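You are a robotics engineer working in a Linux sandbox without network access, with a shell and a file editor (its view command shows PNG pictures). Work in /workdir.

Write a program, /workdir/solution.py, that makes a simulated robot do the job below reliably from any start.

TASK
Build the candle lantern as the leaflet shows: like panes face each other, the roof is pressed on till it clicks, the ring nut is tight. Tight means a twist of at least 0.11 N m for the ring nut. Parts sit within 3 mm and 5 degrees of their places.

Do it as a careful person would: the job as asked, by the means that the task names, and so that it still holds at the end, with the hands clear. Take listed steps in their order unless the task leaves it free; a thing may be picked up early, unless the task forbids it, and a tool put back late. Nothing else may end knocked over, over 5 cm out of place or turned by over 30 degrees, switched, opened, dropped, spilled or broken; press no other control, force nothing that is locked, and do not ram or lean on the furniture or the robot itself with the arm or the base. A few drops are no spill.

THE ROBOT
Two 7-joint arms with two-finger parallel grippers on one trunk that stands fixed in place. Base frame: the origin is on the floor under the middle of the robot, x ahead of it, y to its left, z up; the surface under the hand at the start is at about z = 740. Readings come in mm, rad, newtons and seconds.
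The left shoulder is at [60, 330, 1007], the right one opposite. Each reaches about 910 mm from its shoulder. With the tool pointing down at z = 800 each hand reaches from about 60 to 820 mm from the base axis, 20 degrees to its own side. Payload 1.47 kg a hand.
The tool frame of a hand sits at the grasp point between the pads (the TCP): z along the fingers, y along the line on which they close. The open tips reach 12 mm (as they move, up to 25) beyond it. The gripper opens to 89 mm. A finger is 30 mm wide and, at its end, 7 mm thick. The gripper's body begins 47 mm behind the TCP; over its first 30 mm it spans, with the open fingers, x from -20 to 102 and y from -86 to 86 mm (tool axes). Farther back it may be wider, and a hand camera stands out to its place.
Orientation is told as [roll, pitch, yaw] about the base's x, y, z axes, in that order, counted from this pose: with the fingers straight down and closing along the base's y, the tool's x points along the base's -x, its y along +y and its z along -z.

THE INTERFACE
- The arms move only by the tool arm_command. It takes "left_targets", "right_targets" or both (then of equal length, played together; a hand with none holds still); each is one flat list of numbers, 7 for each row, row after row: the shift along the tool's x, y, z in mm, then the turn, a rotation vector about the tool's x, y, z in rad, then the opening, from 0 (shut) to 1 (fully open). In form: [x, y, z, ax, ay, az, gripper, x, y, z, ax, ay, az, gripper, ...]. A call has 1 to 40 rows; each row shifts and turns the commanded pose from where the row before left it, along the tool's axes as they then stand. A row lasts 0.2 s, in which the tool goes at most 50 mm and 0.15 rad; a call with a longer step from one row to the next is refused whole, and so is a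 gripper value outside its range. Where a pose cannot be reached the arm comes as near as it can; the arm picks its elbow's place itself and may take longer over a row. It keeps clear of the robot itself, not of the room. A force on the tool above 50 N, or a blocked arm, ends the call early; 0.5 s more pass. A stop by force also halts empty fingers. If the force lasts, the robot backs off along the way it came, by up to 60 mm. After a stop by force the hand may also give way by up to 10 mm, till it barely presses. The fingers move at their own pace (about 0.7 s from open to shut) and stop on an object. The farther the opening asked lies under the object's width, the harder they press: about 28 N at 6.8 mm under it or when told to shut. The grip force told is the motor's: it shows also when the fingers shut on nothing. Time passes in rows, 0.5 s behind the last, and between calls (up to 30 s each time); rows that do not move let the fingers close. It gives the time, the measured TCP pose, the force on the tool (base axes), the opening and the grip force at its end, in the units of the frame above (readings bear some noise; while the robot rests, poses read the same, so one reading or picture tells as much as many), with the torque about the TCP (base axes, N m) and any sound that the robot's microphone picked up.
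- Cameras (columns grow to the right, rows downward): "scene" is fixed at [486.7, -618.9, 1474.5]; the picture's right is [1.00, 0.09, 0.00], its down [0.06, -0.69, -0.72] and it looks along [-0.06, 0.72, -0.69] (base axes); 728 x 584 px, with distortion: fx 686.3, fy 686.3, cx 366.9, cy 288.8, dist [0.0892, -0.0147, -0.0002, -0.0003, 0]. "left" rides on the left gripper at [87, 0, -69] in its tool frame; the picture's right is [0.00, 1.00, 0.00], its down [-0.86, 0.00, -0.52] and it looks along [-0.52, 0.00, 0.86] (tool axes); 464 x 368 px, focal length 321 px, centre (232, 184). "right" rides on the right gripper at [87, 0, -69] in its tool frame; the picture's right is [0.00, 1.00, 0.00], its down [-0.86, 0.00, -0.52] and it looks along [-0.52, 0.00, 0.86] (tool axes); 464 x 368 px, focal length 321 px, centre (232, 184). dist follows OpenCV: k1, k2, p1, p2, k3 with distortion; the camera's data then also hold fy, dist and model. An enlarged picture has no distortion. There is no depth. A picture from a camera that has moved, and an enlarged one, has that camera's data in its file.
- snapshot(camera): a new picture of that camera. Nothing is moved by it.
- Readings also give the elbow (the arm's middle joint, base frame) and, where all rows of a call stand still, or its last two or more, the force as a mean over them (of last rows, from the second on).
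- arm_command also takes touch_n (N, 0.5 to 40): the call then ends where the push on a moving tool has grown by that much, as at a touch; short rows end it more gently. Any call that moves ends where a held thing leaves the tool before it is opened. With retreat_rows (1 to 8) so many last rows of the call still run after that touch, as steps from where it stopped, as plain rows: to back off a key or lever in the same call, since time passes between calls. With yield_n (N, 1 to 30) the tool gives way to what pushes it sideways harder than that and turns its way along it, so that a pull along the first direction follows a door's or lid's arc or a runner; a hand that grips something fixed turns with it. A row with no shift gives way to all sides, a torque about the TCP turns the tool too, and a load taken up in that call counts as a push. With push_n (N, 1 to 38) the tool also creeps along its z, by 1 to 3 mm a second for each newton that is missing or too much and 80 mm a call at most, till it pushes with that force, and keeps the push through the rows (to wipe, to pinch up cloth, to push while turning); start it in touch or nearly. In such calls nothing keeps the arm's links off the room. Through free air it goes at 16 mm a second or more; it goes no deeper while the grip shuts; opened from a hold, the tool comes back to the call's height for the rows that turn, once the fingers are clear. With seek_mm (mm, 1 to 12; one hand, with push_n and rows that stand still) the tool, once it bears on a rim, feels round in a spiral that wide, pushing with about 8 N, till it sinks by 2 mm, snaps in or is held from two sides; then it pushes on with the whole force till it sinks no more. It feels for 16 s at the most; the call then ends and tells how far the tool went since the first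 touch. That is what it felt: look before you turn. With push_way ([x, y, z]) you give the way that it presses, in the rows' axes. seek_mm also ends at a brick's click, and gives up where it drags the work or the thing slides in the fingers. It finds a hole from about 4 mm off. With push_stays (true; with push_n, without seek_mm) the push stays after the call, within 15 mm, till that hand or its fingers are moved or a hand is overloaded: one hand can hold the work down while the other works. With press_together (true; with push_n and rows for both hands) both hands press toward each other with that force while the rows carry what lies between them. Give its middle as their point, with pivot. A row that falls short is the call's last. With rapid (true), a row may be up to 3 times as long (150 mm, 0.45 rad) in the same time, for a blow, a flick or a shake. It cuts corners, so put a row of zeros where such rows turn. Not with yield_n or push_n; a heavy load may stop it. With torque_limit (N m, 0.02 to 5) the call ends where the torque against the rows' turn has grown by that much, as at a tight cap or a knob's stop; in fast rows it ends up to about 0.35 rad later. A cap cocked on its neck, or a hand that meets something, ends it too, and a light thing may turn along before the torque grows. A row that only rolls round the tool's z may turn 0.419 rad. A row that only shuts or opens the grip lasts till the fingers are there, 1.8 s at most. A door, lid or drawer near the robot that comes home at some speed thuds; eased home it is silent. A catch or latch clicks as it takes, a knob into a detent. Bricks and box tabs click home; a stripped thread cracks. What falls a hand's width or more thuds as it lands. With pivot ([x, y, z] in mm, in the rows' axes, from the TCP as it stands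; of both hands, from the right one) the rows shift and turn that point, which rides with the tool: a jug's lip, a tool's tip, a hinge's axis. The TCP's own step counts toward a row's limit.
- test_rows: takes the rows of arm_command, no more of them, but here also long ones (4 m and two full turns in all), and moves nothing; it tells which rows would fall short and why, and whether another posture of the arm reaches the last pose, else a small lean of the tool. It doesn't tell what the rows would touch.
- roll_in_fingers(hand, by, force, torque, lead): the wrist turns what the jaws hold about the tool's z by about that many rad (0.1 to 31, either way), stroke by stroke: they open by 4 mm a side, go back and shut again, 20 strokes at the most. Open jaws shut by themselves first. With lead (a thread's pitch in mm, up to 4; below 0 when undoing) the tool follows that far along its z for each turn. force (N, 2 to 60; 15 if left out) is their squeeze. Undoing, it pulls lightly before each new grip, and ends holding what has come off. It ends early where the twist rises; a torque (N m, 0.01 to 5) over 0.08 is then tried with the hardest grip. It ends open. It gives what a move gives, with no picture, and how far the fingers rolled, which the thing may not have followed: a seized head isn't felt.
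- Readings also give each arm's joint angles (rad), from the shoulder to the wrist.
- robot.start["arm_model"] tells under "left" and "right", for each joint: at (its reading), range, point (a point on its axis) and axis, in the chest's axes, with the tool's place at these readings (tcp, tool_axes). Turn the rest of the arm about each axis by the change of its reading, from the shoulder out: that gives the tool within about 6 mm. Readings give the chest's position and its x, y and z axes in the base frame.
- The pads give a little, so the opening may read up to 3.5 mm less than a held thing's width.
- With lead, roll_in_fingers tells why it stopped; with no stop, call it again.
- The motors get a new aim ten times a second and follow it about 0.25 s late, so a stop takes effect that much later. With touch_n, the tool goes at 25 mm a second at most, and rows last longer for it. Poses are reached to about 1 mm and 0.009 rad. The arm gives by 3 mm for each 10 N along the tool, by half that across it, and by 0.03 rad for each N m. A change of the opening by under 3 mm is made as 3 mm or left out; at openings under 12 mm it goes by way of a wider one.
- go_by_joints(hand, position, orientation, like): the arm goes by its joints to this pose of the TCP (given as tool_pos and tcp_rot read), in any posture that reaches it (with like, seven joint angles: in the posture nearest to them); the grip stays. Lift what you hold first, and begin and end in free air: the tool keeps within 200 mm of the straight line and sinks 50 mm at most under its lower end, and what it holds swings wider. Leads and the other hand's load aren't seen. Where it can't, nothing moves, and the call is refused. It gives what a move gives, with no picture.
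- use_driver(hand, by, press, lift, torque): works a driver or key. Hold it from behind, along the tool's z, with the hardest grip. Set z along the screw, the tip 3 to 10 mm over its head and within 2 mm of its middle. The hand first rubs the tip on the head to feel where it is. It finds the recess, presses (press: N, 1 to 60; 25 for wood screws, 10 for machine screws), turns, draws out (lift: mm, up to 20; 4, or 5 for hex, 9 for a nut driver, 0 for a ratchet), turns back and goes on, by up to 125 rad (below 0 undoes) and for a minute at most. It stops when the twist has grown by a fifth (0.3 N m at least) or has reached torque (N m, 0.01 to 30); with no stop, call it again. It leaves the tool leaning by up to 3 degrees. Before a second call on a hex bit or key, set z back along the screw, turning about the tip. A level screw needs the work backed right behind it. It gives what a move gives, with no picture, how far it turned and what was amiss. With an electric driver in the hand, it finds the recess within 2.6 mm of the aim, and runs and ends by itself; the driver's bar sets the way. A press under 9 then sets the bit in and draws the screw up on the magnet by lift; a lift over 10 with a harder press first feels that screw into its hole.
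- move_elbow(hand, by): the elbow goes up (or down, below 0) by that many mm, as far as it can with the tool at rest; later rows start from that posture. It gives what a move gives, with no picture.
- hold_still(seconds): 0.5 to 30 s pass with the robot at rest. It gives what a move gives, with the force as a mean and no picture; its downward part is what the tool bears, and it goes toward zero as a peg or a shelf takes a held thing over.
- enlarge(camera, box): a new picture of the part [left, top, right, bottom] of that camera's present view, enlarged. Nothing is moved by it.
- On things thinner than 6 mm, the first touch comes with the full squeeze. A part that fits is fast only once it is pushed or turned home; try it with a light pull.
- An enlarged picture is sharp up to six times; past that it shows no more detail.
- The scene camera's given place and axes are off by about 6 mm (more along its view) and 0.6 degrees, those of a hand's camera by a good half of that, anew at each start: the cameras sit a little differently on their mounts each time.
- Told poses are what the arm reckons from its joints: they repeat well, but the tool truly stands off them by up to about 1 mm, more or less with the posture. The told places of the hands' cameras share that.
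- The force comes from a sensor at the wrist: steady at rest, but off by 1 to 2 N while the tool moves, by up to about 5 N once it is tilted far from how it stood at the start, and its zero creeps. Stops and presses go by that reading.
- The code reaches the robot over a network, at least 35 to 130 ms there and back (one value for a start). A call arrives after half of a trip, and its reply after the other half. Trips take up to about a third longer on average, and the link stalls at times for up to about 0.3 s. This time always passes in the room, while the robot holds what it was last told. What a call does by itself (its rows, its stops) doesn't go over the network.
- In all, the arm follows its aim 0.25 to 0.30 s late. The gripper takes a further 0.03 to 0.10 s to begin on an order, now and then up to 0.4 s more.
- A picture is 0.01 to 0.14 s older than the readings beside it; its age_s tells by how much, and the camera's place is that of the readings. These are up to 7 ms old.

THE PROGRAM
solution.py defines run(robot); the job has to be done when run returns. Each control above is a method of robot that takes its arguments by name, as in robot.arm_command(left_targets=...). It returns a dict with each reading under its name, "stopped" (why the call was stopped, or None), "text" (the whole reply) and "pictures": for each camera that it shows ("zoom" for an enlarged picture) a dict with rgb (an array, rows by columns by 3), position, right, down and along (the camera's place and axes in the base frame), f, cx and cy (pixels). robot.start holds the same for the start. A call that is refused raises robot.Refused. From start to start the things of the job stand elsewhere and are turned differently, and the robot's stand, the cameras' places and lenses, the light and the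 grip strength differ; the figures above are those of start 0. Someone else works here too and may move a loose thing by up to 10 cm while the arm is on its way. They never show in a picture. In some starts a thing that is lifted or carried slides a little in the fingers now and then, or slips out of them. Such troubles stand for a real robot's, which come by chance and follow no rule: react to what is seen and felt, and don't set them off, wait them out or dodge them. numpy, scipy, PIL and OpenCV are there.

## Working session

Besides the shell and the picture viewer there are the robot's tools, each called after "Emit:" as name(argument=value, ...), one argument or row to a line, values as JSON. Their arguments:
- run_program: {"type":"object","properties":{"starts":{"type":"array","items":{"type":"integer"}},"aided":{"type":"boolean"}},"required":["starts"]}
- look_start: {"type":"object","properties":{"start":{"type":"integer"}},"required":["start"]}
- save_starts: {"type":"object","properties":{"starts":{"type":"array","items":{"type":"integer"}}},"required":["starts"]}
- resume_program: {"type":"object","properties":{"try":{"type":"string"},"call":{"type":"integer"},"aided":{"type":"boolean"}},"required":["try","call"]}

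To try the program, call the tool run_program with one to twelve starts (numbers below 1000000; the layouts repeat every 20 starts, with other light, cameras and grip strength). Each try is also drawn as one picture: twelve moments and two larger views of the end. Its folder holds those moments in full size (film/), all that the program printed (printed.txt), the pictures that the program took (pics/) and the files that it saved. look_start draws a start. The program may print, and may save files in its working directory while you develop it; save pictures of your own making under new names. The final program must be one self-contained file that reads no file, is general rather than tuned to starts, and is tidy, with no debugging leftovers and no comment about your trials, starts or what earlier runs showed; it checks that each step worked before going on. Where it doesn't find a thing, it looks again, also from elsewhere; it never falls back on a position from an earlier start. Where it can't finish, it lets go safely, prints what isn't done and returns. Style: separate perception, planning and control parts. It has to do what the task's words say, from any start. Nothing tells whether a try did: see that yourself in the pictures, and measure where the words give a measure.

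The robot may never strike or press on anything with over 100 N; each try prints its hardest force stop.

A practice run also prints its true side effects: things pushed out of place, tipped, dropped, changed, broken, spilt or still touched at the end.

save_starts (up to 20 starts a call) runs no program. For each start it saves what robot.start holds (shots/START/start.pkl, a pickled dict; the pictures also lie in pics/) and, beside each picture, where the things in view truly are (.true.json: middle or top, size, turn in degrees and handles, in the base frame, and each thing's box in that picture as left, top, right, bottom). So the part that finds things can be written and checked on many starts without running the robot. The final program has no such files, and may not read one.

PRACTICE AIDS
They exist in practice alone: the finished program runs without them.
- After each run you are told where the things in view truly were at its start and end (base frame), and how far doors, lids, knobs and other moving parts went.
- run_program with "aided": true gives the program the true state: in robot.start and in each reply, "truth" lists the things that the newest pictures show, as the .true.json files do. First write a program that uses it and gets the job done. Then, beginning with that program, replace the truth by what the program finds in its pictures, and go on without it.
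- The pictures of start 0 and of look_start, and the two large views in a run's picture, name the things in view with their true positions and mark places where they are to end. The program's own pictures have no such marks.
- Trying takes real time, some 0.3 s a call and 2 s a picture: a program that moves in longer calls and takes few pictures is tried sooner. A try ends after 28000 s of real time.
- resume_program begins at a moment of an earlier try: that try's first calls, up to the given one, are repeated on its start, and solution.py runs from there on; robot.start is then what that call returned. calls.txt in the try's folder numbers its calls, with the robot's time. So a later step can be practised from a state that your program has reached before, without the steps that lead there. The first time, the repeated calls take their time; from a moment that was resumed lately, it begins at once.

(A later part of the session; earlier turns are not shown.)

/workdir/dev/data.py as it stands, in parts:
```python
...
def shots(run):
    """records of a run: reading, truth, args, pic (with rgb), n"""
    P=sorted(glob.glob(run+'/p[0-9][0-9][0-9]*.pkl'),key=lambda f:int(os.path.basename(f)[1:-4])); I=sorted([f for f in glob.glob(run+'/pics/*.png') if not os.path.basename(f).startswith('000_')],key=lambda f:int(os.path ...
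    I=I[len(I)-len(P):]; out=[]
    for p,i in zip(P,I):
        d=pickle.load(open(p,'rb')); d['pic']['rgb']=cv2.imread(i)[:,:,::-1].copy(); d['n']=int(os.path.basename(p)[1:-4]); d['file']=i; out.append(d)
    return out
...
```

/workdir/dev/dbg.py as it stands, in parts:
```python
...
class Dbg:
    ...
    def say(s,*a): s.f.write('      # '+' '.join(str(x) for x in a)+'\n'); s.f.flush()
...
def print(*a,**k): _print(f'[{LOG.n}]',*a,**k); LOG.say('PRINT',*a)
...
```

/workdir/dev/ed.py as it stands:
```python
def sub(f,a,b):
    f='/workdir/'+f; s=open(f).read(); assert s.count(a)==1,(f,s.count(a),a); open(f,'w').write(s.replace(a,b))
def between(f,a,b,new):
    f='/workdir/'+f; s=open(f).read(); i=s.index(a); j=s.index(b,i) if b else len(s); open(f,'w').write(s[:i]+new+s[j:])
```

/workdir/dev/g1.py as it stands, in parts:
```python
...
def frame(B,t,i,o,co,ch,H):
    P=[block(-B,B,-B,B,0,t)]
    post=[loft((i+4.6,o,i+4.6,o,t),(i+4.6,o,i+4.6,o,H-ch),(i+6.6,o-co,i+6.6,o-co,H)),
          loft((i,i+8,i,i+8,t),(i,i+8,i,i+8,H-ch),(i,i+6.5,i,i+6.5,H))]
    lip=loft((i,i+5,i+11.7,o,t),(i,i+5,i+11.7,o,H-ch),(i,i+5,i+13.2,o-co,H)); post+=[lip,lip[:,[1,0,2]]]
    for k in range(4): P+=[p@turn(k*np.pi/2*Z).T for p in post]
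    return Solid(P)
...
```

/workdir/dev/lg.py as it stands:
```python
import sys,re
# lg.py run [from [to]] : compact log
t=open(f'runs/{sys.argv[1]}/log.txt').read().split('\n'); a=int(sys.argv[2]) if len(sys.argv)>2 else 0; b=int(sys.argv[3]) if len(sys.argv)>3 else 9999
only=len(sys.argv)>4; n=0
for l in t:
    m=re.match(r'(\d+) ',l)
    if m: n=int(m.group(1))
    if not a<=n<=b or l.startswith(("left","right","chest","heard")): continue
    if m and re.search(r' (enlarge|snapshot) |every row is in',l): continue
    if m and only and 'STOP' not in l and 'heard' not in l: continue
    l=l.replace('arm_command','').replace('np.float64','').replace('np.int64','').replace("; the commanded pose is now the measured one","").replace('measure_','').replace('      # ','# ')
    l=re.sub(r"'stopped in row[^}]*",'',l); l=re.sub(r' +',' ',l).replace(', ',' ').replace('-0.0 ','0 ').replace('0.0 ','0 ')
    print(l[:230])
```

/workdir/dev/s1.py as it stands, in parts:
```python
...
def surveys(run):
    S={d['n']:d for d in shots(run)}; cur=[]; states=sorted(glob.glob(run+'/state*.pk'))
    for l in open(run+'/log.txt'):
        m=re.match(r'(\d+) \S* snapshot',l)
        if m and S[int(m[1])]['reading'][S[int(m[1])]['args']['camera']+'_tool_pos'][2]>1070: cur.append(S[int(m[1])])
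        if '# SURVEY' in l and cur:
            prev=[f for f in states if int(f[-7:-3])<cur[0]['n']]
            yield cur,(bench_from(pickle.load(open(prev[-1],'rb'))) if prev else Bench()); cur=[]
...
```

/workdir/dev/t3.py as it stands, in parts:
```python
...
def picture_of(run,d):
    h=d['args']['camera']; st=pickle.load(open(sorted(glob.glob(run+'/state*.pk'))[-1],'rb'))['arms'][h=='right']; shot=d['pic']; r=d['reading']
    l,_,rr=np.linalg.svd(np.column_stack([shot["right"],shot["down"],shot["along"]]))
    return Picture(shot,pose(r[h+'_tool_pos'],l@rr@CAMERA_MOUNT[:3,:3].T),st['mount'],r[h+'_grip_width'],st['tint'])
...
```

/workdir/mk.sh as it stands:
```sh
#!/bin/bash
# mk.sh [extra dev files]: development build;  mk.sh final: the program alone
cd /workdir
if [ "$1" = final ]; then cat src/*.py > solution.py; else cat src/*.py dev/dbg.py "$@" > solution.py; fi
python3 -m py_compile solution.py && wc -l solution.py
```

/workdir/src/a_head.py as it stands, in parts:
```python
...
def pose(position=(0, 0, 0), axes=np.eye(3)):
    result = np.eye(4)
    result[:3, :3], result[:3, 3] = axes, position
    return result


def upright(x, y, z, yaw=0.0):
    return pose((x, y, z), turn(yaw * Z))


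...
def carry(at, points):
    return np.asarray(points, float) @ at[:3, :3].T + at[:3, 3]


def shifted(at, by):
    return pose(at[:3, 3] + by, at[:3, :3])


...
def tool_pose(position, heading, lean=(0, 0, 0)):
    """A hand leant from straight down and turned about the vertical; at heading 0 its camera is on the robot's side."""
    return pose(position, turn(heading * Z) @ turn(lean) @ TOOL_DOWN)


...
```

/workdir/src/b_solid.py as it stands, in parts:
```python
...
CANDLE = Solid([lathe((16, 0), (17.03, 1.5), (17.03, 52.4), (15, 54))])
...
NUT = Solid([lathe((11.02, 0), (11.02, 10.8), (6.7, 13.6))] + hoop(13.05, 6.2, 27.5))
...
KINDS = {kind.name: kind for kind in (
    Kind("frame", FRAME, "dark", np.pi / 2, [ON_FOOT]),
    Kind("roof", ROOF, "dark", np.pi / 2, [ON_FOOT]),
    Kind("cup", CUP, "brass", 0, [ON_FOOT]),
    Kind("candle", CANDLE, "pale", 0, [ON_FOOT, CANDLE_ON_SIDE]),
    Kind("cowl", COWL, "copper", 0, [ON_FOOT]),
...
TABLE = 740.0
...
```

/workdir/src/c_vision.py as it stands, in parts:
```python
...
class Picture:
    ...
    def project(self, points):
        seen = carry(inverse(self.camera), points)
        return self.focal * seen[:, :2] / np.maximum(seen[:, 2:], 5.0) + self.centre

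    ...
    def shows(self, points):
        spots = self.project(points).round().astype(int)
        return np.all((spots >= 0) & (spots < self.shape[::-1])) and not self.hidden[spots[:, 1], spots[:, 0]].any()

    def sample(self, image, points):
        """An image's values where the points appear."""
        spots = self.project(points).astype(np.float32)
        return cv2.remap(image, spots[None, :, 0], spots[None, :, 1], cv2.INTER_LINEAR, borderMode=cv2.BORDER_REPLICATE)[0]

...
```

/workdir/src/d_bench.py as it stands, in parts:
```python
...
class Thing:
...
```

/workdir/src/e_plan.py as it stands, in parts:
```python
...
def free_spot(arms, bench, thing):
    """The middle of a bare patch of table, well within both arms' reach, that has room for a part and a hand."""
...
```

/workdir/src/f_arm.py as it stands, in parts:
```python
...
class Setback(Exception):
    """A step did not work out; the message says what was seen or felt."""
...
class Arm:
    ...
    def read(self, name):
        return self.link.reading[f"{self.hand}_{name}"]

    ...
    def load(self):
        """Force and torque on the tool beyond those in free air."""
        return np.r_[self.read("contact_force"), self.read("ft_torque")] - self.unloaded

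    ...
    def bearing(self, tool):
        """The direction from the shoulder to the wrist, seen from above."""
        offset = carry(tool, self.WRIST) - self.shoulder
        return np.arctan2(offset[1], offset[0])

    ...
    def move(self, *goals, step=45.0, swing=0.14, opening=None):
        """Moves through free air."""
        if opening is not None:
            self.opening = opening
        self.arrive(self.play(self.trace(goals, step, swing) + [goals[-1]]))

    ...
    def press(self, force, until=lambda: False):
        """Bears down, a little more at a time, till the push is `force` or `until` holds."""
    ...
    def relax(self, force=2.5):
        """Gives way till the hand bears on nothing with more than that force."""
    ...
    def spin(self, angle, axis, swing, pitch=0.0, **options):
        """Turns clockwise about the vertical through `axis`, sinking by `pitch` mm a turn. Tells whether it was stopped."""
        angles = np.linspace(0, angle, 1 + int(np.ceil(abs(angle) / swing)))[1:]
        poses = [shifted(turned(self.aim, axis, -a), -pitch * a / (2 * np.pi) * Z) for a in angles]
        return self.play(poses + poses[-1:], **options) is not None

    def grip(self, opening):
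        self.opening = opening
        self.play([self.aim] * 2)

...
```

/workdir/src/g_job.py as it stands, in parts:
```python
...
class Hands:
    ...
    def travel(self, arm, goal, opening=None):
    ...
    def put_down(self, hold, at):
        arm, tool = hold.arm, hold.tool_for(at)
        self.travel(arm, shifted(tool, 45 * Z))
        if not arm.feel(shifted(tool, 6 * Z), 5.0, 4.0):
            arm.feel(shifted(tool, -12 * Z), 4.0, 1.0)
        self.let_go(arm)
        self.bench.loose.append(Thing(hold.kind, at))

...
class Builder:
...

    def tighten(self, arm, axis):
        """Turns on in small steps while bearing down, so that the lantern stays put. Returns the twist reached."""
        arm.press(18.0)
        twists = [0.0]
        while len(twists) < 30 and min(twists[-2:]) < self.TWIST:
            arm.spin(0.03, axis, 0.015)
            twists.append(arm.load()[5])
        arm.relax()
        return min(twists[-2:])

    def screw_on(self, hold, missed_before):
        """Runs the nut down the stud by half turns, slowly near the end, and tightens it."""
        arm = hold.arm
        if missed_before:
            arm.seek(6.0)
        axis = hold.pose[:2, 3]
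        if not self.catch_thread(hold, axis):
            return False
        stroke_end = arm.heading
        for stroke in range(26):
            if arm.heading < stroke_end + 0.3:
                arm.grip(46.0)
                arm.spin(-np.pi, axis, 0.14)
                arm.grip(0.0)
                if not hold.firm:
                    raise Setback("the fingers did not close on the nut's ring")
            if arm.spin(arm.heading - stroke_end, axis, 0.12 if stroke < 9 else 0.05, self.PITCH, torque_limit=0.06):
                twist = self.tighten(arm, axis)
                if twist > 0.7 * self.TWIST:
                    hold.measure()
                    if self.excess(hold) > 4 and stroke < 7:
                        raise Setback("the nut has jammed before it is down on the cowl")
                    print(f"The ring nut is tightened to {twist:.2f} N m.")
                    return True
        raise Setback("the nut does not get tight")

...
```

```bash
cd /workdir; python3 dev/lg.py 031_start6 296 575 x | grep -v "in_hand\|HELD\|_in_place\|fit stud" | cut -c1-175 | tail -48; python3 dev/lg.py 031_start6 545 572 | grep -v "^#" | cut -c1-170
```

```text
# fit thing dark q1.00 n292 d[ 0.35 -0.37 -0.37] r[-0. -0. -0.22] at[ 458.74 -242.98 739.63] yaw6.3
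# fit thing dark q1.00 n292 d[ 1.13 -1.06 -0.37] r[-0. -0. -0.22] at[ 458.74 -242.98 739.63] yaw6.3
# fit lantern dark q0.98 n94 d[ 0.22 0.59 -0.24] r[0. 0. 0.61] at[443.37 -32.89 738.69] yaw80.9
# DROPPED roof
# PRINT Looking again as test drop.
# SURVEY [443. -33. 793.] True True [('roof!' 443 -32 870) ('cowl' 368 -377 746) ('nut_' 236 160 748)]
# ===== roof cpu 19
# PLAN roof right>right wound 0.8/0.8 room 35/60
# fit thing dark q0.81 n293 d[-1.06 0.02 -1.13] r[0. 0. 0.1] at[443.72 -32.66 840.56] yaw81.0
# fit thing dark q0.81 n293 d[ 0.33 -0.91 -1.13] r[0. 0. 0.1] at[443.72 -32.66 840.56] yaw81.0
# fit lantern dark q0.97 n91 d[ 0.12 -0.06 -0.14] r[0. 0. 0.05] at[443.5 -32.95 738.55] yaw81.0
375 493.6 {'touch_n': 5.0} Rx15 [443.7 -33.2 900.1] [0.001 0 -0.157] F[0.2 -0.3 -0.1] T[0.08 -0.01 -0.01] w43.9/23.1 q[0.9 -0.2 0 -2.3] STOP stopped in row 4 (right hand): tou
# STEP lower roof True excess 2.1 xy [-0. -0.2] load [ 0.3 -0.1 1. 0.04 0. -0.01]
379 498.4 Rx3 [444.6 -32.7 898.9] [0.001 -0.003 -0.157] F[-6.9 -7.2 20.8] T[-0.18 0.13 -0.02] w43.9/23.9 q[0.9 -0.2 0 -2.3] {'heard': 'snap'}
# STEP click_home roof True excess 0.4 xy load [ 0.2 -0.2 1.2 0.07 -0.09 0.04]
# ===== cowl cpu 20
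# PLAN cowl right>right wound 1.2/0.8 room 60/60
# fit thing copper q0.96 n194 d[-0.31 -0.14 -0.39] r[0. 0. 0.] at[ 368. -378.22 739.61] yaw0.0
# fit thing copper q0.96 n194 d[-0.05 -1.11 -0.39] r[0. 0. 0.] at[ 368. -378.22 739.61] yaw0.0
# DROPPED cowl
# PRINT Looking again as test drop.
# SURVEY [443. -34. 793.] True True [('cowl!' 443 -34 904) ('nut_' 236 159 748)]
# ===== cowl cpu 23
# PLAN cowl right>right wound 1.1/0.8 room 17/60
# fit thing copper q0.98 n194 d[ 0.93 -0.41 -1.99] r[-0. 0. -0.] at[442.71 -34.32 895.55] yaw81.0
# fit thing copper q0.98 n194 d[ 0.07 -0.51 -2. ] r[-0. 0. -0.] at[442.71 -34.32 895.55] yaw81.0
437 575.5 {'touch_n': 5.0} Rx21 [442.8 -33.3 919.0] [0 0 -0.155] F[0 -0.2 0.4] T[0.03 0 0.01] w55.9/22.9 q[0.8 -0.2 0 -2.3] STOP stopped in row 12 (right hand): touch
# STEP lower cowl True excess 0.9 xy [-0.2 0.4] load [-0.1 0. 0.7 -0.02 -0.01 0.01]
# STEP settle cowl True excess 0.9 xy load [-0.1 0. 0.7 -0.02 -0.01 0.01]
# ===== nut cpu 23
# PLAN nut left>right wound 5.5/1.1 room 60/60
# fit thing brass q0.91 n245 d[-0.11 -0.41 -1.43] r[-0. -0. 1.76] at[236.7 137.69 752.17] yaw178.3
# fit thing brass q0.91 n246 d[ 1.35 -0.08 -1.44] r[-0. -0. 1.77] at[236.7 137.68 752.16] yaw178.3
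# DROPPED nut
# PRINT Looking again as test drop.
# SURVEY [442. -33. 793.] True True [('nut!' 445 -32 931)]
# ===== nut cpu 26
# PLAN nut right>right wound 1.2/1.1 room 15/60
# fit thing brass q0.93 n169 d[-1.75 0.78 2.57] r[ 0. -0. 6.73] at[443.04 -33.45 912.11] yaw155.2
# fit thing brass q0.95 n168 d[-1.79 -1.48 2.62] r[ 0. -0. 6.76] at[443.02 -33.44 912.17] yaw155.2
500 669.3 {'touch_n': 4.0} Rx19 [443.2 -35.8 956.7] [-0.002 0.005 -0.436] F[0.3 -1.0 -0.2] T[0.03 -0.04 0.0] w6.0/27.7 q[0.8 -0.2 0 -2.1] STOP stopped in row 18 (right hand): 
# STEP lower nut True excess 5.6 xy [ 0.4 -0.9] load [ 0.5 -1. 0.5 0.02 -0.01 0. ]
# STEP catch_thread nut True excess 5.3 xy load [-0.8 -0.4 0.2 0.02 0.06 0. ]
552 874.9 {'torque_limit': 0.06} Rx24 [441.3 -36.3 950.8] [0 0.005 2.096] F[-0.5 -0.1 0.1] T[0.03 -0.02 -0.06] w6.0/27.3 q[0.4 0.3 0 1.7] STOP stopped in row 20 (right hand): 
# STEP tighten 0.25
# PRINT The ring nut is tightened to 0.25 N m.
# PRINT The lantern is built.

545 831.2 Rx2 [443.7 -36.2 951.6] [-0.005 0.009 -1.277] F[-2.6 -1.2 0.1] T[0.02 -0.02 0.01] w6.0/27.3 q[0.3 0.3 0 -1.2]
546 839.8 {'torque_limit': 0.06} Rx40 [443.8 -37.8 951.3] [-0.003 0.007 3.007] F[0.4 -1.0 0.4] T[0.02 -0.01 0.01] w6.0/27.3 q[0.4 0.3 0 0.8]
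547 848.4 {'torque_limit': 0.06} Rx24 [442.3 -37.2 951.0] [-0.003 0.007 1.862] F[2.5 -0.9 0.0] T[0.02 -0.03 0.03] w6.0/27.0 q[0.4 0.3 0 2.0]
548 850.2 Rx2 [442.0 -36.8 951.0] [0.004 0.001 1.862] F[-0.1 -0.2 0.1] T[0.04 -0.02 0.01] w46.0/0.1 q[0.4 0.3 0 1.9]
549 855.6 Rx24 [444.4 -35.2 951.7] [0 0.005 -1.276] F[-0.1 0 0.1] T[0.01 -0.03 0.0] w46.0/0.1 q[0.3 0.3 0 -1.2]
550 857.0 Rx2 [444.0 -35.4 951.2] [-0.002 0.006 -1.277] F[-1.8 -1.0 0.0] T[0.04 0.03 0.0] w6.0/27.5 q[0.3 0.3 0 -1.2]
551 868.8 {'torque_limit': 0.06} Rx40 [443.8 -38.1 951.0] [0 0.007 3.011] F[2.4 -0.9 0.1] T[0.02 -0.04 0.02] w6.0/26.9 q[0.4 0.3 0 0.8]
552 874.9 {'torque_limit': 0.06} Rx24 [441.3 -36.3 950.8] [0 0.005 2.096] F[-0.5 -0.1 0.1] T[0.03 -0.02 -0.06] w6.0/27.3 q[0.4 0.3 0 1.7] STOP stopped in row 20 (right ha
553 876.1 Rx3 [441.3 -36.3 950.8] [-0.002 0.005 2.098] F[-2.3 -1.7 5.3] T[-0.01 0.06 -0.02] w6.0/27.7 q[0.4 0.3 0 1.7]
554 877.3 Rx3 [441.3 -36.3 950.8] [-0.002 0.005 2.098] F[-4.3 -3.2 10.5] T[-0.06 0.12 -0.01] w6.0/27.2 q[0.4 0.3 0 1.7]
555 878.4 Rx3 [441.5 -36.2 950.8] [-0.003 0.007 2.098] F[-6.2 -4.8 15.5] T[-0.07 0.18 0.0] w6.0/27.6 q[0.4 0.3 0 1.7]
556 879.4 Rx2 [441.7 -36.0 950.9] [-0.003 0.007 2.098] F[-6.8 -5.2 17.1] T[-0.11 0.17 0.01] w6.0/27.5 q[0.4 0.3 0 1.7]
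557 880.6 Rx3 [441.4 -35.8 950.7] [-0.005 0.007 2.072] F[-6.5 -4.4 16.6] T[-0.05 0.17 0.12] w6.0/27.5 q[0.4 0.3 0 1.7]
558 881.8 Rx3 [441.5 -35.4 950.6] [-0.004 0.006 2.041] F[-6.0 -3.8 16.3] T[-0.05 0.08 0.12] w6.0/27.2 q[0.4 0.3 0 1.8]
559 883.0 Rx3 [441.4 -35.4 950.6] [-0.009 0.005 2.018] F[-5.7 -3.6 16.4] T[-0.1 0.17 0.16] w6.0/27.4 q[0.4 0.3 0 1.8]
560 884.2 Rx3 [441.6 -34.9 950.5] [-0.003 0.005 1.981] F[-5.8 -3.4 16.0] T[-0.08 0.06 0.16] w6.0/27.8 q[0.4 0.3 0 1.8]
561 885.4 Rx3 [441.7 -34.7 950.5] [-0.004 0.005 1.955] F[-6.0 -3.6 16.3] T[-0.04 0.09 0.15] w6.0/27.0 q[0.4 0.3 0 1.9]
562 886.5 Rx3 [441.7 -34.0 950.6] [-0.004 0.005 1.922] F[-4.7 -2.1 15.7] T[-0.06 0.08 0.18] w6.0/27.7 q[0.4 0.3 0 1.9]
563 887.7 Rx3 [441.6 -34.0 950.6] [-0.005 0.005 1.895] F[-4.5 -2.2 15.5] T[-0.06 0.06 0.25] w6.0/27.3 q[0.4 0.3 0 1.9]
564 888.9 Rx3 [441.6 -34.0 950.5] [-0.005 0.005 1.868] F[-4.3 -2.0 15.6] T[-0.08 0.1 0.26] w6.0/27.7 q[0.4 0.3 0 2.0]
565 890.1 Rx3 [441.5 -35.0 950.6] [-0.003 0.003 1.86] F[2.7 2.2 1.9] T[0.05 -0.09 0.06] w6.0/27.6 q[0.4 0.3 0 2.0]
566 891.1 Rx2 [441.7 -34.9 950.5] [-0.001 0.005 1.86] F[1.1 2.2 1.3] T[0.06 -0.08 0.06] w6.0/27.5 q[0.4 0.3 0 2.0]
567 892.1 Rx2 [441.7 -34.9 950.5] [0 0.005 1.861] F[1.4 2.3 0.2] T[0.09 -0.11 0.07] w6.0/27.7 q[0.4 0.3 0 2.0]
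568 893.1 Rx2 [441.7 -34.9 950.5] [0 0.005 1.861] F[0 0.5 0.2] T[0.03 -0.09 0.06] w6.0/27.3 q[0.4 0.3 0 2.0]
570 894.3 Rx2 [441.8 -34.8 950.6] [0 0.007 1.861] F[0 -0.1 0.3] T[0.04 -0.01 0.0] w20.8/0.1 q[0.4 0.3 0 2.0]
571 896.1 Lx2 [339.6 459.8 1020.0] [0 0.246 0.698] F[-0.3 0.2 -0.1] T[-0.02 -0.03 0.0] w88.8/0 q[-0.1 -0.3 0 -2.8]
572 897.1 Rx2 [441.7 -34.8 950.5] [0 0.007 1.861] F[0 -0.1 0.2] T[0.03 0.01 0.0] w20.8/0 q[0.4 0.3 0 2.0]
```

```bash
cd /workdir && cat > dev/fr.py <<'E'
# frame's true shift and turn per step
import sys,glob,pickle,re,os,numpy as np
for run in sorted(r for a in sys.argv[1:] for r in glob.glob(f'runs/{a}*')):
    marks=[(int(os.path.basename(f)[5:9]),len(pickle.load(open(f,'rb'))['built'])) for f in sorted(glob.glob(run+'/state*.pk'))]
    last={}; first=None
    for f in sorted(glob.glob(run+'/p[0-9]*.pkl'),key=lambda f:int(os.path.basename(f)[1:-4])):
        n=int(os.path.basename(f)[1:-4]); t=[t for t in pickle.load(open(f,'rb'))['truth'] or [] if 'frame' in t['name']]
        if t:
            v=np.r_[t[0]['centre'][:2],t[0]['yaw']]; first=v if first is None else first
            last[max([b for m,b in marks if m<n],default=0)]=v
    print(run[5:],*[f"{k}:{np.hypot(*(v-first)[:2]):.0f}/{(v[2]-first[2]+180)%360-180:.0f}" for k,v in last.items() if k>=5])
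E
python3 dev/fr.py 029 031; grep -h -B0 "torque_limit.*STOP" runs/029*/log.txt | sed 's/.*\(Rx[0-9]*\|Lx[0-9]*\).* T\(\[[^]]*\]\).*STOP stopped in row \([0-9]*\).*/\1 \2 row \3/' | tr '\n' ';'
```

```text
029_start22 5:1/0 6:1/0 7:1/0 8:1/-5
029_start23 5:0/0 6:0/0 7:0/0 8:1/-2
029_start24 5:0/0 6:0/0 7:1/0 8:1/-4
029_start25 5:0/0 6:0/0 7:1/0 8:1/-3
029_start27 5:0/0 6:1/0 7:0/0 8:0/-2
029_start28 5:0/0 6:0/0 7:1/0 8:1/-2
029_start29 5:0/0 6:0/0 7:1/0 8:1/-2
029_start30 5:0/0 6:0/0 7:2/0 8:2/-9
029_start34 5:0/1 6:1/1 7:1/2 8:5/-11
029_start37 5:1/0 6:1/0 7:1/0 8:1/-3
029_start38
029_start39 5:0/0 6:1/0 7:1/0 8:1/-1
031_start1 5:0/0 6:0/0 7:1/0 8:3/-6
031_start6 5:0/0 6:1/1 7:0/1 8:2/-36
Lx24 [-0.02, -0.01, -0.1] row 6;--;Lx24 [0.07, 0.04, -0.06] row 5;--;Rx24 [-0.01, 0.09, -0.06] row 6;--;Lx24 [-0.06, 0.05, -0.04] row 5;--;Lx24 [-0.01, -0.02, -0.08] row 5;--;Lx24 [-0.03, 0.06, -0.12] row 5;--;Lx24 [-0.01, -0.05, -0.09] row 5;--;Lx24 [0.0, -0.01, -0.09] row 7;--;Rx24 [-0.15, 0.05, 0.0] row 8;--;Rx24 [0.12, 0.0, -0.05] row 4;--;Rx24 [0.0, -0.15, -0.07] row 5;
```

```bash
cd /workdir && cat > /tmp/e.py <<'E'
exec(open('/workdir/dev/ed.py').read())
sub('src/g_job.py','''    def tighten(self, arm, axis):
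        """Turns on in small steps while bearing down, so that the lantern stays put. Returns the twist reached."""''','''    def run_down(self, arm, angle, axis, near_end):
        """Turns the nut on; near the end slowly and bearing down, so that the lantern stays put. Tells whether it got stiff."""
        if not near_end:
            return arm.spin(angle, axis, 0.12, self.PITCH, torque_limit=0.06)
        arm.press(6.0)
        stiff = arm.spin(angle, axis, 0.05, self.PITCH, torque_limit=0.06)
        arm.relax(1.5)
        return stiff

    def tighten(self, arm, axis):
        """Turns on in small steps while bearing down firmly. Returns the twist reached."""''')
sub('src/g_job.py','if arm.spin(arm.heading - stroke_end, axis, 0.12 if stroke < 9 else 0.05, self.PITCH, torque_limit=0.06):','if self.run_down(arm, arm.heading - stroke_end, axis, stroke >= 9):')
sub('src/g_job.py','"""Runs the nut down the stud by half turns, slowly near the end, and tightens it."""','"""Runs the nut down the stud by half turns and tightens it."""')
E
python3 /tmp/e.py; cat > dev/e31.py <<'E'
# parts are toppled once on a free spot
_dropped=set(); _set_in=Builder.set_in; WHICH=(1,2,5,8)
def _toppling(b,hold,seat):
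    key=len(b.bench.built)
    if key in _dropped or key not in WHICH: return _set_in(b,hold,seat)
    _dropped.add(key); arm=hold.arm; so=hold.kind.solid; H=b.hands
    rng=np.random.default_rng(int(abs(b.bench.frame.pose[0,3]*7))+key)
    spot=free_spot(H.arms,b.bench,Thing(KINDS['roof'],np.eye(4))); 
    if so is NUT: H.put_down(hold,upright(spot[0],spot[1],TABLE,arm.bearing(pose(spot))+arm.side*1.2))
    else:
        head=arm.bearing(pose(spot))+arm.side*rng.uniform(.8,2.6); lean=(0,.75,0) if so is CANDLE else (.5*rng.choice([-1,1]),0,0)
        tool=tool_pose((0,0,0),head,lean); P=carry(tool@hold.in_hand,so.points); ax=(tool@hold.in_hand)[:3,2]*(1,1,0); ax/=np.linalg.norm(ax)
        foot=P[P[:,2]<P[:,2].min()+.5].mean(0); tool=shifted(tool,np.r_[spot[:2],TABLE+2]-foot-ax*(20 if so is CANDLE else 46))
        H.travel(arm,tool); arm.hold=None; arm.grip(80.); arm.move(arm.aim@pose((0,0,-90)),step=20.)
    LOG.say('DROPPED',hold.kind.name)
    raise Setback('test drop')
Builder.set_in=_toppling
E
./mk.sh dev/e31.py
```

```text
1904 solution.py
```

Emit:
run_program(
  starts=[3,5],
  aided=true,
)

```text
start 3: the program ran to its end; ended at 976 s after 582 calls; force stops 0; side effects: none; picture: runs/032_start3/film.png
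truly, at the start (base frame, mm): lantern frame middle [574.0, -33.0, 794.0], turned 168.0 degrees; votive cup middle [610.0, 170.0, 754.0], turned 102.0 degrees; votive candle middle [395.0, -165.0, 767.0], turned -73.0 degrees; orange glass pane middle [524.0, 238.0, 792.0], turned 0.0 degrees; green glass pane middle [524.0, 134.0, 792.0], turned 0.0 degrees; orange glass pane middle [524.0, 186.0, 792.0], turned 0.0 degrees; green glass pane middle [524.0, 82.0, 792.0], turned 0.0 degrees; copper cowl middle [487.0, -214.0, 746.0], turned 100.0 degrees; lantern roof middle [404.0, -10.0, 778.0], turned 112.0 degrees; ring nut middle [498.0, -322.0, 748.0], turned -113.0 degrees
truly, at the end (base frame, mm): lantern frame middle [573.0, -36.0, 794.0], turned 167.0 degrees; orange glass pane middle [528.0, -26.0, 798.0], turned 78.0 degrees; green glass pane middle [583.0, 9.0, 798.0], turned -13.0 degrees; green glass pane middle [563.0, -80.0, 798.0], turned -13.0 degrees; copper cowl middle [573.0, -36.0, 902.0], turned 57.0 degrees; lantern roof middle [573.0, -36.0, 878.0], turned 167.0 degrees; ring nut middle [573.0, -36.0, 930.0], turned -35.0 degrees
[100] Looking again, as test drop.
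[167] Looking again, as the left hand was stopped on its way (the arm fell short).
[296] Looking again, as test drop.
[459] Looking again, as test drop.
[575] The ring nut is tightened to 0.23 N m.
[581] The lantern is built.

start 5: the program ran to its end; ended at 532 s after 348 calls; force stops 0; side effects: none; picture: runs/032_start5/film.png
truly, at the start (base frame, mm): lantern frame middle [362.0, 71.0, 794.0], turned -99.0 degrees; votive cup middle [564.0, 456.0, 754.0], turned -9.0 degrees; votive candle middle [576.0, 268.0, 767.0], turned 41.0 degrees; orange glass pane middle [474.0, 338.0, 792.0], turned 0.0 degrees; green glass pane middle [474.0, 234.0, 792.0], turned 0.0 degrees; orange glass pane middle [474.0, 286.0, 792.0], turned 0.0 degrees; green glass pane middle [474.0, 182.0, 792.0], turned 0.0 degrees; copper cowl middle [453.0, -72.0, 746.0], turned 117.0 degrees; lantern roof middle [323.0, -94.0, 778.0], turned -13.0 degrees; ring nut middle [588.0, 90.0, 748.0], turned -139.0 degrees
truly, at the end (base frame, mm): lantern frame middle [362.0, 71.0, 794.0], turned -99.0 degrees; votive cup middle [362.0, 71.0, 760.0], turned -108.0 degrees; votive candle middle [362.0, 70.0, 776.0], turned 22.0 degrees; orange glass pane middle [486.0, 61.0, 741.0], turned -84.0 degrees; green glass pane middle [474.0, 234.0, 792.0], turned 0.0 degrees; orange glass pane middle [369.0, 116.0, 798.0], turned 171.0 degrees; green glass pane middle [474.0, 185.0, 793.0], turned 0.0 degrees; copper cowl middle [453.0, -72.0, 746.0], turned 117.0 degrees; lantern roof middle [323.0, -94.0, 778.0], turned -13.0 degrees; ring nut middle [588.0, 90.0, 748.0], turned -139.0 degrees
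[61] Looking again, as test drop.
[131] Looking again, as test drop.
[182] Looking again, as the orange pane is not found.
[215] Looking again, as the orange pane is not found.
[247] Looking again, as the orange pane is not found.
[279] Looking again, as the orange pane is not found.
[311] Looking again, as the orange pane is not found.
[343] Stopped, as the orange pane is not found.
[348] Not done: orange pane, green pane, green pane, roof, cowl, nut.
```

```bash
cd /workdir && f(){ python3 dev/lg.py $1 $2 $3 x | grep -v "fit \|_in_place\|STEP settle\|STOP.*touch" | sed "s/# SURVEY.*\(('[a-z ]*_'[^)]*)\).*('nut_.*/SURVEY \1/" | cut -c1-150; }; f 032_start3 60 200; echo ...; f 032_start3 290 350;  echo ...; f 032_start3 455 500; echo; f 032_start5 55 135
```

```text
# HELD cup est d[-0. -0. -0.] r[ 0. -0. -0.] | true d[-0.1 -0.1 -0. ] tilt 0 yaw 12
# HELD cup est d[ 0. 0. -0.] r[-0. 0. -0.] | true d[0.5 0.2 0.4] tilt 0 yaw 12
# STEP lower cup True excess 4.0 xy [0.1 0.2] load [-0.7 -0.1 0. 0. -0.04 0.01]
# HELD cup est d[-0.1 0. 0.1] r[-0. -0.6 -0. ] | true d[0.1 0.1 0.6] tilt 0 yaw 12
# HELD cup est d[ 0. 0. -0.] r[-0. -0.2 -0. ] | true d[-0.5 -0. 0.2] tilt 0 yaw 12
# STEP lower cup True excess 0.4 xy [ 0. -0.] load [-0.4 -0.1 1. 0.02 -0.05 0. ]
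# ===== candle cpu 7
# PLAN candle right>right wound 1.2/0.7 room 53/37
# DROPPED candle
# PRINT Looking again as test drop.
SURVEY ('candle_' 459 -130 757)
# ===== candle cpu 10
# PLAN candle left>right wound 2.0/0.7 room 14/36
# HELD candle est d[-0.4 -0.1 0.5] r[ 0. 0.2 -0. ] | true d[ 0. 0.2 -0.2] tilt 38 yaw -40
# HELD candle est d[-0.4 0.1 -0.2] r[-0. -0.2 -0. ] | true d[-0.8 -0.7 -0.2] tilt 0 yaw -33
# HELD candle est d[-0.2 0.1 -0.4] r[-0. -0.5 0. ] | true d[-0.5 0.2 0.4] tilt 0 yaw -33
# STEP lower candle True excess 0.2 xy [0.4 0. ] load [-0.1 -0.2 0.7 0.01 0. 0. ]
# ===== orange pane cpu 11
# PLAN orange pane left>left wound 0.2/2.0 room 8/60
# REFUSED go_by_joints it found no way there; nothing moved
# PRINT Looking again as the left hand was stopped on its way (the arm fell short).
# SURVEY [575. -33. 794.] True True [('roof' 404 -10 768) ('cowl' 486 -215 746) ('nut_' 497 -323 748) ('green pane' 524 83 792) ('green pane' 524 135 
# ===== orange pane cpu 13
# PLAN orange pane left>left wound 0.2/2.0 room 8/60
...
# DROPPED green pane
# PRINT Looking again as test drop.
# SURVEY [572. -37. 793.] True True [('roof' 404 -10 768) ('cowl' 486 -216 746) ('nut_' 497 -324 748) ('green pane_' 456 -138 744)]
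# ===== green pane cpu 18
# PLAN green pane left>right wound 0.5/0.6 room 0/60
...
# DROPPED nut
# PRINT Looking again as test drop.
# SURVEY [573. -37. 793.] True True [('nut' 421 -1 762)]
# ===== nut cpu 27
# PLAN nut right>right wound 0.3/1.1 room 40/60
# HELD nut est d[-0.3 -0. 0.6] r[ 0. -0.4 -0. ] | true d[-0.6 -0.1 0.6] tilt 0 yaw -0
# STEP lower nut True excess 6.1 xy [-0.4 -0.1] load [-1.8 -0.7 0.3 0. -0.04 -0.01]

# DROPPED candle
# PRINT Looking again as test drop.
SURVEY ('candle_' 478 70 756)
# ===== candle cpu 7
# PLAN candle right>left wound 2.6/0.6 room 5/40
# HELD candle est d[-0.2 0.2 0.2] r[-0. 1.3 0. ] | true d[0.2 0.2 0.3] tilt 38 yaw 36
# HELD candle est d[-0. -0.1 1.7] r[ 0. -0.6 0. ] | true d[-0.1 -0.3 0.9] tilt 1 yaw 31
# HELD candle est d[ 0.3 -0.1 1.5] r[ 0. -1.1 -0. ] | true d[-0.1 -0. 0.3] tilt 1 yaw 31
# STEP lower candle True excess 0.1 xy [ 0.6 -0.6] load [ 0.1 -0.1 0. 0. 0.02 0. ]
# ===== orange pane cpu 8
# PLAN orange pane left>left wound 3.1/0.4 room 8/37
# DROPPED orange pane
# PRINT Looking again as test drop.
```

```bash
cd /workdir && python3 dev/lg.py 032_start3 158 168 | grep -v "fit " | cut -c1-200; echo; python3 dev/lg.py 032_start3 312 420 | grep -v "fit thing\|_in_place\|go_by_j" | grep "^#\|touch\|STOP\|/2[0-9]\." | cut -c1-175 | head -50; ls runs/032_start3/fit_0{12,31,32}* | tr '\n' ' ' | sed 's#runs/032_start3/##g'
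```

```text
# PLAN orange pane left>left wound 0.2/2.0 room 8/60
160 228.4 go_by_joints Lx0 [522.5 269.3 904.9] [-0.002 0 0.003] F[0.1 0.1 0.1] T[0 0.01 0.0] w51.9/0 q[0.2 0 0 -3.0]
161 229.4 Lx2 [523.8 266.8 904.0] [0 0 -0.005] F[0 0.4 -0.1] T[-0.04 -0.01 0.0] w88.9/0.1 q[0.2 0 0 -3.0]
163 230.6 Lx2 [523.8 237.1 874.0] [0.007 0.001 -0.005] F[-0.2 0.5 0.1] T[-0.06 -0.04 -0.01] w16.0/0.1 q[0.2 0 0 -2.9]
164 234.2 {'touch_n': 5.0} Lx11 [524.0 236.7 824.0] [0.005 0 -0.005] F[-0.1 0.4 0.1] T[-0.05 -0.01 0.01] w16.0/0 q[0.2 0 0 -2.9]
165 235.4 Lx2 [524.1 237.2 823.9] [0.009 0 -0.003] F[0 1.2 0.3] T[0.03 -0.04 0.05] w2.7/24.5 q[0.2 0 0 -2.9]
166 237.4 Lx6 [523.9 236.9 953.0] [0.007 0 -0.005] F[-0.1 0.2 -0.4] T[-0.02 -0.03 0.0] w2.7/25.3 q[0.2 0 0 -2.9]
# REFUSED go_by_joints it found no way there; nothing moved
167 240.8 Lx13 [457.4 -99.3 953.3] [0.482 0.002 0.241] F[-0.6 0.2 -0.4] T[-0.03 -0.09 -0.05] w2.7/24.5 q[0.9 0 -0.2 -2.0] {'left hand out of reach approached as far as the arm can': 'row 12 (row 12: t
# PRINT Looking again as the left hand was stopped on its way (the arm fell short).
168 241.9 Lx2 [457.7 -99.7 953.7] [0.478 0 0.241] F[-0.3 0 -0.7] T[0.01 -0.06 -0.02] w2.7/25.4 q[0.9 0 -0.2 -2.0]

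# SURVEY [572. -37. 793.] True True [('roof' 404 -10 768) ('cowl' 486 -216 746) ('nut_' 497 -324 748) ('green pane_' 456 -138 744)]
# ===== green pane cpu 18
# PLAN green pane left>right wound 0.5/0.6 room 0/60
326 477.8 {'touch_n': 5.0} Rx10 [456.3 -138.2 757.3] [-0.002 0.002 -0.318] F[-0.5 0.5 -0.2] T[-0.08 -0.08 0.0] w88.9/0.2 q[0.3 0.2 -0.1 -2.3]
327 479.9 {'touch_n': 3.0} Rx12 [456.6 -139.0 752.2] [0 0.002 -0.318] F[-0.7 0.3 -0.1] T[-0.06 -0.1 -0.01] w88.9/0 q[0.3 0.2 -0.1 -2.3] STOP stopped in row 8 (right hand): tou
329 482.7 Rx2 [456.9 -138.4 756.1] [0 0 -0.318] F[-1.3 0.1 2.6] T[-0.05 -0.09 -0.02] w80.3/27.0 q[0.3 0.2 -0.1 -2.3]
330 484.6 Rx6 [456.1 -138.7 880.5] [0 0 -0.318] F[-0.8 0.6 -1.0] T[-0.1 -0.13 -0.01] w80.3/27.0 q[0.3 0.2 0 -2.4]
332 492.1 Rx4 [459.6 -139.9 799.1] [0 0 1.257] F[-0.6 0.5 -1.0] T[-0.09 -0.1 -0.01] w80.3/27.1 q[0.3 0.1 0 2.4]
333 494.8 {'touch_n': 5.0} Rx10 [459.8 -139.4 760.1] [0 -0.002 1.257] F[-0.3 0.7 -0.8] T[-0.12 -0.06 0.0] w80.3/26.9 q[0.3 0.1 -0.1 2.4]
334 496.7 {'touch_n': 4.0} Rx18 [460 -139.4 757.1] [-0.004 0.004 1.257] F[-0.5 0.2 -0.2] T[-0.09 -0.08 -0.01] w80.3/27.2 q[0.3 0.1 -0.1 2.4] STOP stopped in row 7 (right hand)
# SURVEY [572. -37. 793.] True True [('roof' 403 -10 768) ('cowl' 487 -215 746) ('nut_' 498 -324 748) ('green pane_' 459 -142 745)]
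# PLAN green pane left>right wound 2.1/0.6 room 12/60
363 541.6 {'touch_n': 5.0} Lx11 [466.5 -125.0 756.2] [-0.002 0.002 1.266] F[0 -0.3 -0.2] T[0.06 0 0.01] w88.9/0 q[0.8 0 0 -1.0]
364 543.5 {'touch_n': 3.0} Lx13 [467.0 -125.0 752.2] [-0.002 0.002 1.266] F[0 0.1 0.6] T[-0.02 -0.01 0.02] w88.9/0.1 q[0.8 0 0 -1.0] STOP stopped in row 6 (left hand): touch
366 546.5 Lx2 [467.8 -125.2 755.5] [0 0 1.266] F[-0.9 -0.6 3.3] T[0.1 0.06 0.02] w80.7/27.7 q[0.8 0 0 -1.0]
367 548.6 Lx7 [467.6 -124.7 920.1] [0 0.002 1.266] F[-0.1 -0.2 -0.6] T[0.05 -0.02 0.02] w80.7/27.1 q[0.8 0.1 0 -1.0]
# HELD green pane est d[0. 0. 0.] r[0. 0. 0.] | true d[-0.9 -0.9 -2.5] tilt 144 yaw 6
372 557.8 {'touch_n': 4.0} Rx15 [399.5 -38.5 1021.1] [0.654 -0.002 -0.005] F[-0.5 0.7 -0.2] T[-0.07 -0.07 -0.05] w16.4/0.1 q[0.8 -0.3 0.6 -3.0]
373 559.2 Rx2 [398.8 -37.7 1022.2] [0.653 -0.017 0.016] F[-1.1 3.8 -0.2] T[-0.13 -0.49 0.53] w4.7/26.4 q[0.8 -0.3 0.6 -3.0]
378 566.8 Rx2 [563.6 -82.0 950.0] [0 0.002 -0.187] F[-0.7 0.4 -0.3] T[-0.08 -0.11 0.0] w3.1/25.4 q[0.2 0.3 -0.1 -2.4]
# HELD green pane est d[0. 0. 0.] r[0. 0. 0.] | true d[0.2 0.1 0.8] tilt 179 yaw -0
# fit lantern dark q0.83 n309 d[ 0.34 -0.43 0.21] r[-0. 0. -0.27] at[572.79 -37.33 739.48] yaw79.1
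381 568.1 Rx2 [562.8 -82.6 938.5] [0 0.002 -0.187] F[-0.6 0.5 -0.2] T[-0.09 -0.1 -0.01] w3.1/25.1 q[0.2 0.3 -0.1 -2.4]
382 569.3 Rx3 [563.6 -82.8 937.8] [0 0.002 -0.187] F[-0.8 0.7 -0.4] T[-0.12 -0.12 0.0] w3.1/25.2 q[0.2 0.3 -0.1 -2.4]
383 573.8 {'touch_n': 4.0} Rx19 [563.9 -82.7 919.3] [0 0.002 -0.187] F[-0.8 0.6 -0.3] T[-0.11 -0.12 0.0] w3.1/24.7 q[0.2 0.3 -0.1 -2.4]
384 578.6 {'touch_n': 8.0} Rx21 [563.6 -82.0 836.6] [0 0.002 -0.187] F[-1.0 0.1 -0.4] T[-0.03 -0.11 -0.01] w3.1/25.1 q[0.2 0.3 -0.2 -2.4]
385 581.4 {'touch_n': 5.0} Rx20 [563.6 -81.9 830.6] [-0.002 -0.005 -0.187] F[-0.9 0.4 0.0] T[-0.11 -0.14 -0.01] w3.1/25.0 q[0.2 0.3 -0.2 -2.4] STOP stopped in row 11 (right ha
# STEP lower green pane True excess 1.6 xy [0.5 0.4] load [-0.1 -0.3 0.4 0.01 -0.02 -0.01]
# STEP settle green pane True excess 1.6 xy load [-0.1 -0.3 0.4 0.01 -0.02 -0.01]
# ===== roof cpu 22
# PLAN roof right>right wound 1.9/0.7 room 36/60
395 591.4 {'touch_n': 5.0} Rx10 [404.1 -9.6 799.2] [-0.002 0 -1.184] F[-1.0 0.4 -0.5] T[-0.08 -0.15 0.0] w64.0/0 q[0.7 0.1 0 -1.2]
396 593.4 Rx2 [404.1 -9.8 799.4] [-0.002 0 -1.184] F[-0.4 0.6 -0.3] T[-0.09 -0.14 0.01] w44.1/27.7 q[0.7 0.1 0 -1.2]
397 595.3 Rx6 [403.4 -9.9 931.8] [-0.002 0 -1.184] F[-0.7 0.7 -1.5] T[-0.11 -0.11 -0.01] w44.1/27.5 q[0.7 0.1 0 -1.2]
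# fit in_hand dark q0.89 n202 d[-0.11 0.02 -0.21] r[-0. 0.21 0.05] at[573.4 -37.45 872.79] yaw-11.1
# HELD roof est d[ 0. 0. -0.2] r[-0. 0.2 0.1] | true d[ 0.3 0.4 -10.4] tilt 0 yaw 0
# fit lantern dark q0.98 n93 d[ 0.02 -0.33 -0.22] r[0. 0. 0.18] at[572.81 -37.66 739.26] yaw79.3
401 598.9 Rx2 [572.3 -38.0 919.0] [0 -0.004 -0.19] F[-0.8 0.7 -1.3] T[-0.12 -0.13 0.0] w44.1/27.6 q[0.4 0.1 -0.1 -2.4]
402 603.5 {'touch_n': 4.0} Rx20 [572.9 -37.7 900.7] [0.002 -0.004 -0.19] F[-0.7 0.6 -1.1] T[-0.08 -0.09 0.0] w44.1/27.5 q[0.4 0.1 -0.1 -2.4]
403 605.1 {'touch_n': 5.0} Rx15 [573.1 -37.6 900.6] [0 -0.002 -0.19] F[-0.7 0.9 0.2] T[-0.15 -0.07 0.0] w44.1/27.6 q[0.4 0.1 -0.1 -2.4] STOP stopped in row 5 (right hand): tou
# STEP lower roof True excess 2.2 xy [0.3 0.1] load [ 0.1 0.2 1.5 -0.03 0.06 0. ]
404 606.3 Rx3 [573.3 -37.3 900.5] [0 -0.002 -0.19] F[-1.7 -0.4 4.5] T[-0.11 0.05 0.0] w44.1/27.6 q[0.4 0.1 -0.1 -2.4]
405 607.6 Rx3 [573.3 -37.0 900.5] [0 -0.005 -0.19] F[-1.8 -0.5 7.2] T[-0.21 0.06 0.0] w44.1/27.9 q[0.4 0.1 -0.1 -2.4]
406 608.9 Rx3 [573.4 -37.0 900.4] [0 -0.007 -0.19] F[-3.5 -0.9 12.2] T[-0.26 0.08 0.0] w44.1/27.3 q[0.4 0.1 -0.1 -2.4]
407 610.1 Rx3 [573.4 -36.9 900.4] [0.002 -0.009 -0.19] F[-4.5 -1.6 15.1] T[-0.29 0.1 0.0] w44.1/27.5 q[0.4 0.1 -0.1 -2.4]
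408 611.3 Rx3 [573.5 -36.8 900.3] [0.002 -0.01 -0.188] F[-6.7 -2.8 19.6] T[-0.34 0.11 0.02] w44.1/27.5 q[0.4 0.1 -0.1 -2.4]
409 612.5 Rx3 [573.4 -36.9 899.0] [0.004 -0.012 -0.188] F[-10.6 -4.8 23.1] T[-0.32 0.02 0.02] w44.1/28.0 q[0.4 0.1 -0.1 -2.4] {'heard': 'snap'}
410 614.0 Rx4 [572.7 -37.4 898.9] [0.004 -0.012 -0.188] F[2.9 2.5 4.4] T[-0.2 -0.2 0.03] w44.1/27.1 q[0.4 0.1 -0.1 -2.4]
411 615.0 Rx2 [572.4 -37.6 898.9] [0.004 -0.012 -0.188] F[1.1 2.2 2.0] T[-0.16 -0.32 0.04] w44.1/27.7 q[0.4 0.1 -0.1 -2.4]
412 616.0 Rx2 [572.4 -37.6 898.9] [0.004 -0.01 -0.188] F[2.1 2.4 0.4] T[-0.08 -0.3 0.03] w44.1/27.5 q[0.4 0.1 -0.1 -2.4]
fit_0120_017.jpg fit_0120_018.jpg fit_0120_019.jpg fit_0120_020.jpg fit_0120_021.jpg fit_0120_022.jpg fit_0120_023.jpg fit_0120_024.jpg fit_0121_025.jpg fit_0121_026.jpg fit_0128_027.jpg fit_0128_028.jpg fit_0314_050.jpg fit_0316_051.jpg fit_0316_052.jpg fit_0316_053.jpg fit_0316_054.jpg fit_0316_055.jpg fit_0316_056.jpg fit_0317_057.jpg fit_0317_058.jpg fit_0324_059.jpg fit_0324_060.jpg 
```

```bash
cd /workdir && cat > /tmp/v.py <<'E'
exec(open('/workdir/dev/s1.py').read().split("if __name__=='__main__'")[0])
g=lambda a:(255*(np.clip(a,0,255)/255)**.7).astype(np.uint8)
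run='runs/032_start5'; ds,B=next((ds,B) for ds,B in surveys(run) if ds[0]['n']>131); P=[picture_of(run,d) for d in ds][:4]; row=[]
for p in P:
    c=np.array([486,61,743.]); u,v=p.project([c])[0]
    if not p.shows(c[None]): continue
    r,y,b=(p.sample(a.astype(np.float32),c[None])[0] for a in p.colours); print(r,y,b,np.degrees(np.arctan2(y,r)),np.hypot(r,y))
    row.append(cv2.resize(cv2.getRectSubPix(g(p.rgb),(154,122),(float(u),float(v))),(464,368)))
run='runs/032_start3'; S={d['n']:d for d in shots(run)}; row2=[]
for n in (121,317,max(n for n in S if n<358 and 'box' in S[n]['args'])):
    p=picture_of(run,S[n]); row2.append(g(p.rgb)); print(n,p.focal,[ (t['centre'],t['yaw'],t['tilt']) for t in S[n]['truth'] if 'green' in t['name'] and t['centre'][2]<750])
row=(row+[row[0]*0]*3)[:3]
cv2.imwrite('view/a.png',np.vstack([np.hstack(row),np.hstack(row2)])[:,:,::-1])
E
python3 /tmp/v.py;  python3 dev/lg.py 032_start3 314 362 | grep "fit thing" | cut -c1-150
```

```text
0.31701744 0.7115961 -0.49914676 65.98693 0.779018
0.29813838 0.6977634 -0.47952408 66.86408 0.75878865
0.30905586 0.7064957 -0.53836995 66.37307 0.77113664
121 1086.2 []
317 644.2 [([456.0, -137.0, 746.0], -108.0, 90)]
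354 624.4 [([460.0, -141.0, 747.0], -18.0, 94)]
# fit thing green q0.70 n192 d[-0.17 0.31 1.85] r[-0. 0. -1.57] at[ 499.52 -152.48 743.35] yaw-108.1
# fit thing green q0.70 n192 d[-0.17 0.31 1.85] r[-0. 0. -1.57] at[ 499.52 -152.48 743.35] yaw-108.1
# fit thing green q0.68 n192 d[-0.24 0.33 1.86] r[-0. 0. -1.6] at[ 411.07 -123.49 743.36] yaw71.8
# fit thing green q0.68 n192 d[-0.24 0.33 1.86] r[-0. 0. -1.6] at[ 411.07 -123.49 743.36] yaw71.8
# fit thing green q0.69 n192 d[ 0.08 -0.01 1.84] r[-0. 0. -4.72] at[ 411.08 -123.49 743.34] yaw71.8
# fit thing green q0.69 n192 d[ 0.08 -0.01 1.84] r[-0. 0. -4.72] at[ 411.08 -123.49 743.34] yaw71.8
# fit thing green q0.71 n224 d[ 0.3 -0.01 0.47] r[-0. 0. 0.02] at[ 499.83 -152.48 743.82] yaw-108.1
# fit thing green q0.71 n224 d[ 0.3 -0.01 0.47] r[-0. 0. 0.02] at[ 499.83 -152.48 743.82] yaw-108.1
# fit thing green q0.68 n265 d[0.36 0.01 0.39] r[-0. 0. 0.05] at[ 500.76 -152.95 744.2 ] yaw-108.1
# fit thing green q0.68 n265 d[ 0.92 -0.51 0.39] r[-0. 0. 0.05] at[ 500.76 -152.95 744.21] yaw-108.1
# fit thing green q0.67 n196 d[-0.37 -0.13 2.11] r[-0. 0. 0.92] at[ 443.99 -185.82 743.61] yaw160.9
# fit thing green q0.67 n196 d[-0.37 -0.13 2.11] r[-0. 0. 0.92] at[ 443.99 -185.82 743.61] yaw160.9
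# fit thing green q0.69 n196 d[-0.36 -0.11 2.21] r[-0. 0. 0.89] at[474.43 -97.91 743.71] yaw-19.1
# fit thing green q0.69 n196 d[-0.36 -0.11 2.21] r[-0. 0. 0.89] at[474.43 -97.91 743.71] yaw-19.1
# fit thing green q0.41 n195 d[-1.46 0.51 1.9 ] r[ 0. -0. -4.56] at[ 449.32 -186.93 743.4 ] yaw162.0
# fit thing green q0.41 n195 d[-1.46 0.51 1.9 ] r[ 0. -0. -4.56] at[ 449.32 -186.93 743.4 ] yaw162.0
# fit thing green q0.73 n225 d[0.13 0.04 0.86] r[-0. -0. 0.05] at[474.52 -97.86 744.58] yaw-19.1
# fit thing green q0.73 n225 d[0.13 0.04 0.86] r[-0. -0. 0.05] at[474.52 -97.86 744.58] yaw-19.1
# fit thing green q0.64 n236 d[ 0.62 0.05 -1.7 ] r[-0. 0. 1.59] at[474.98 -96.31 742.88] yaw-17.5
# fit thing green q0.63 n236 d[ 1.69 1.14 -1.71] r[-0. 0. 1.6] at[474.98 -96.31 742.87] yaw-17.5
```

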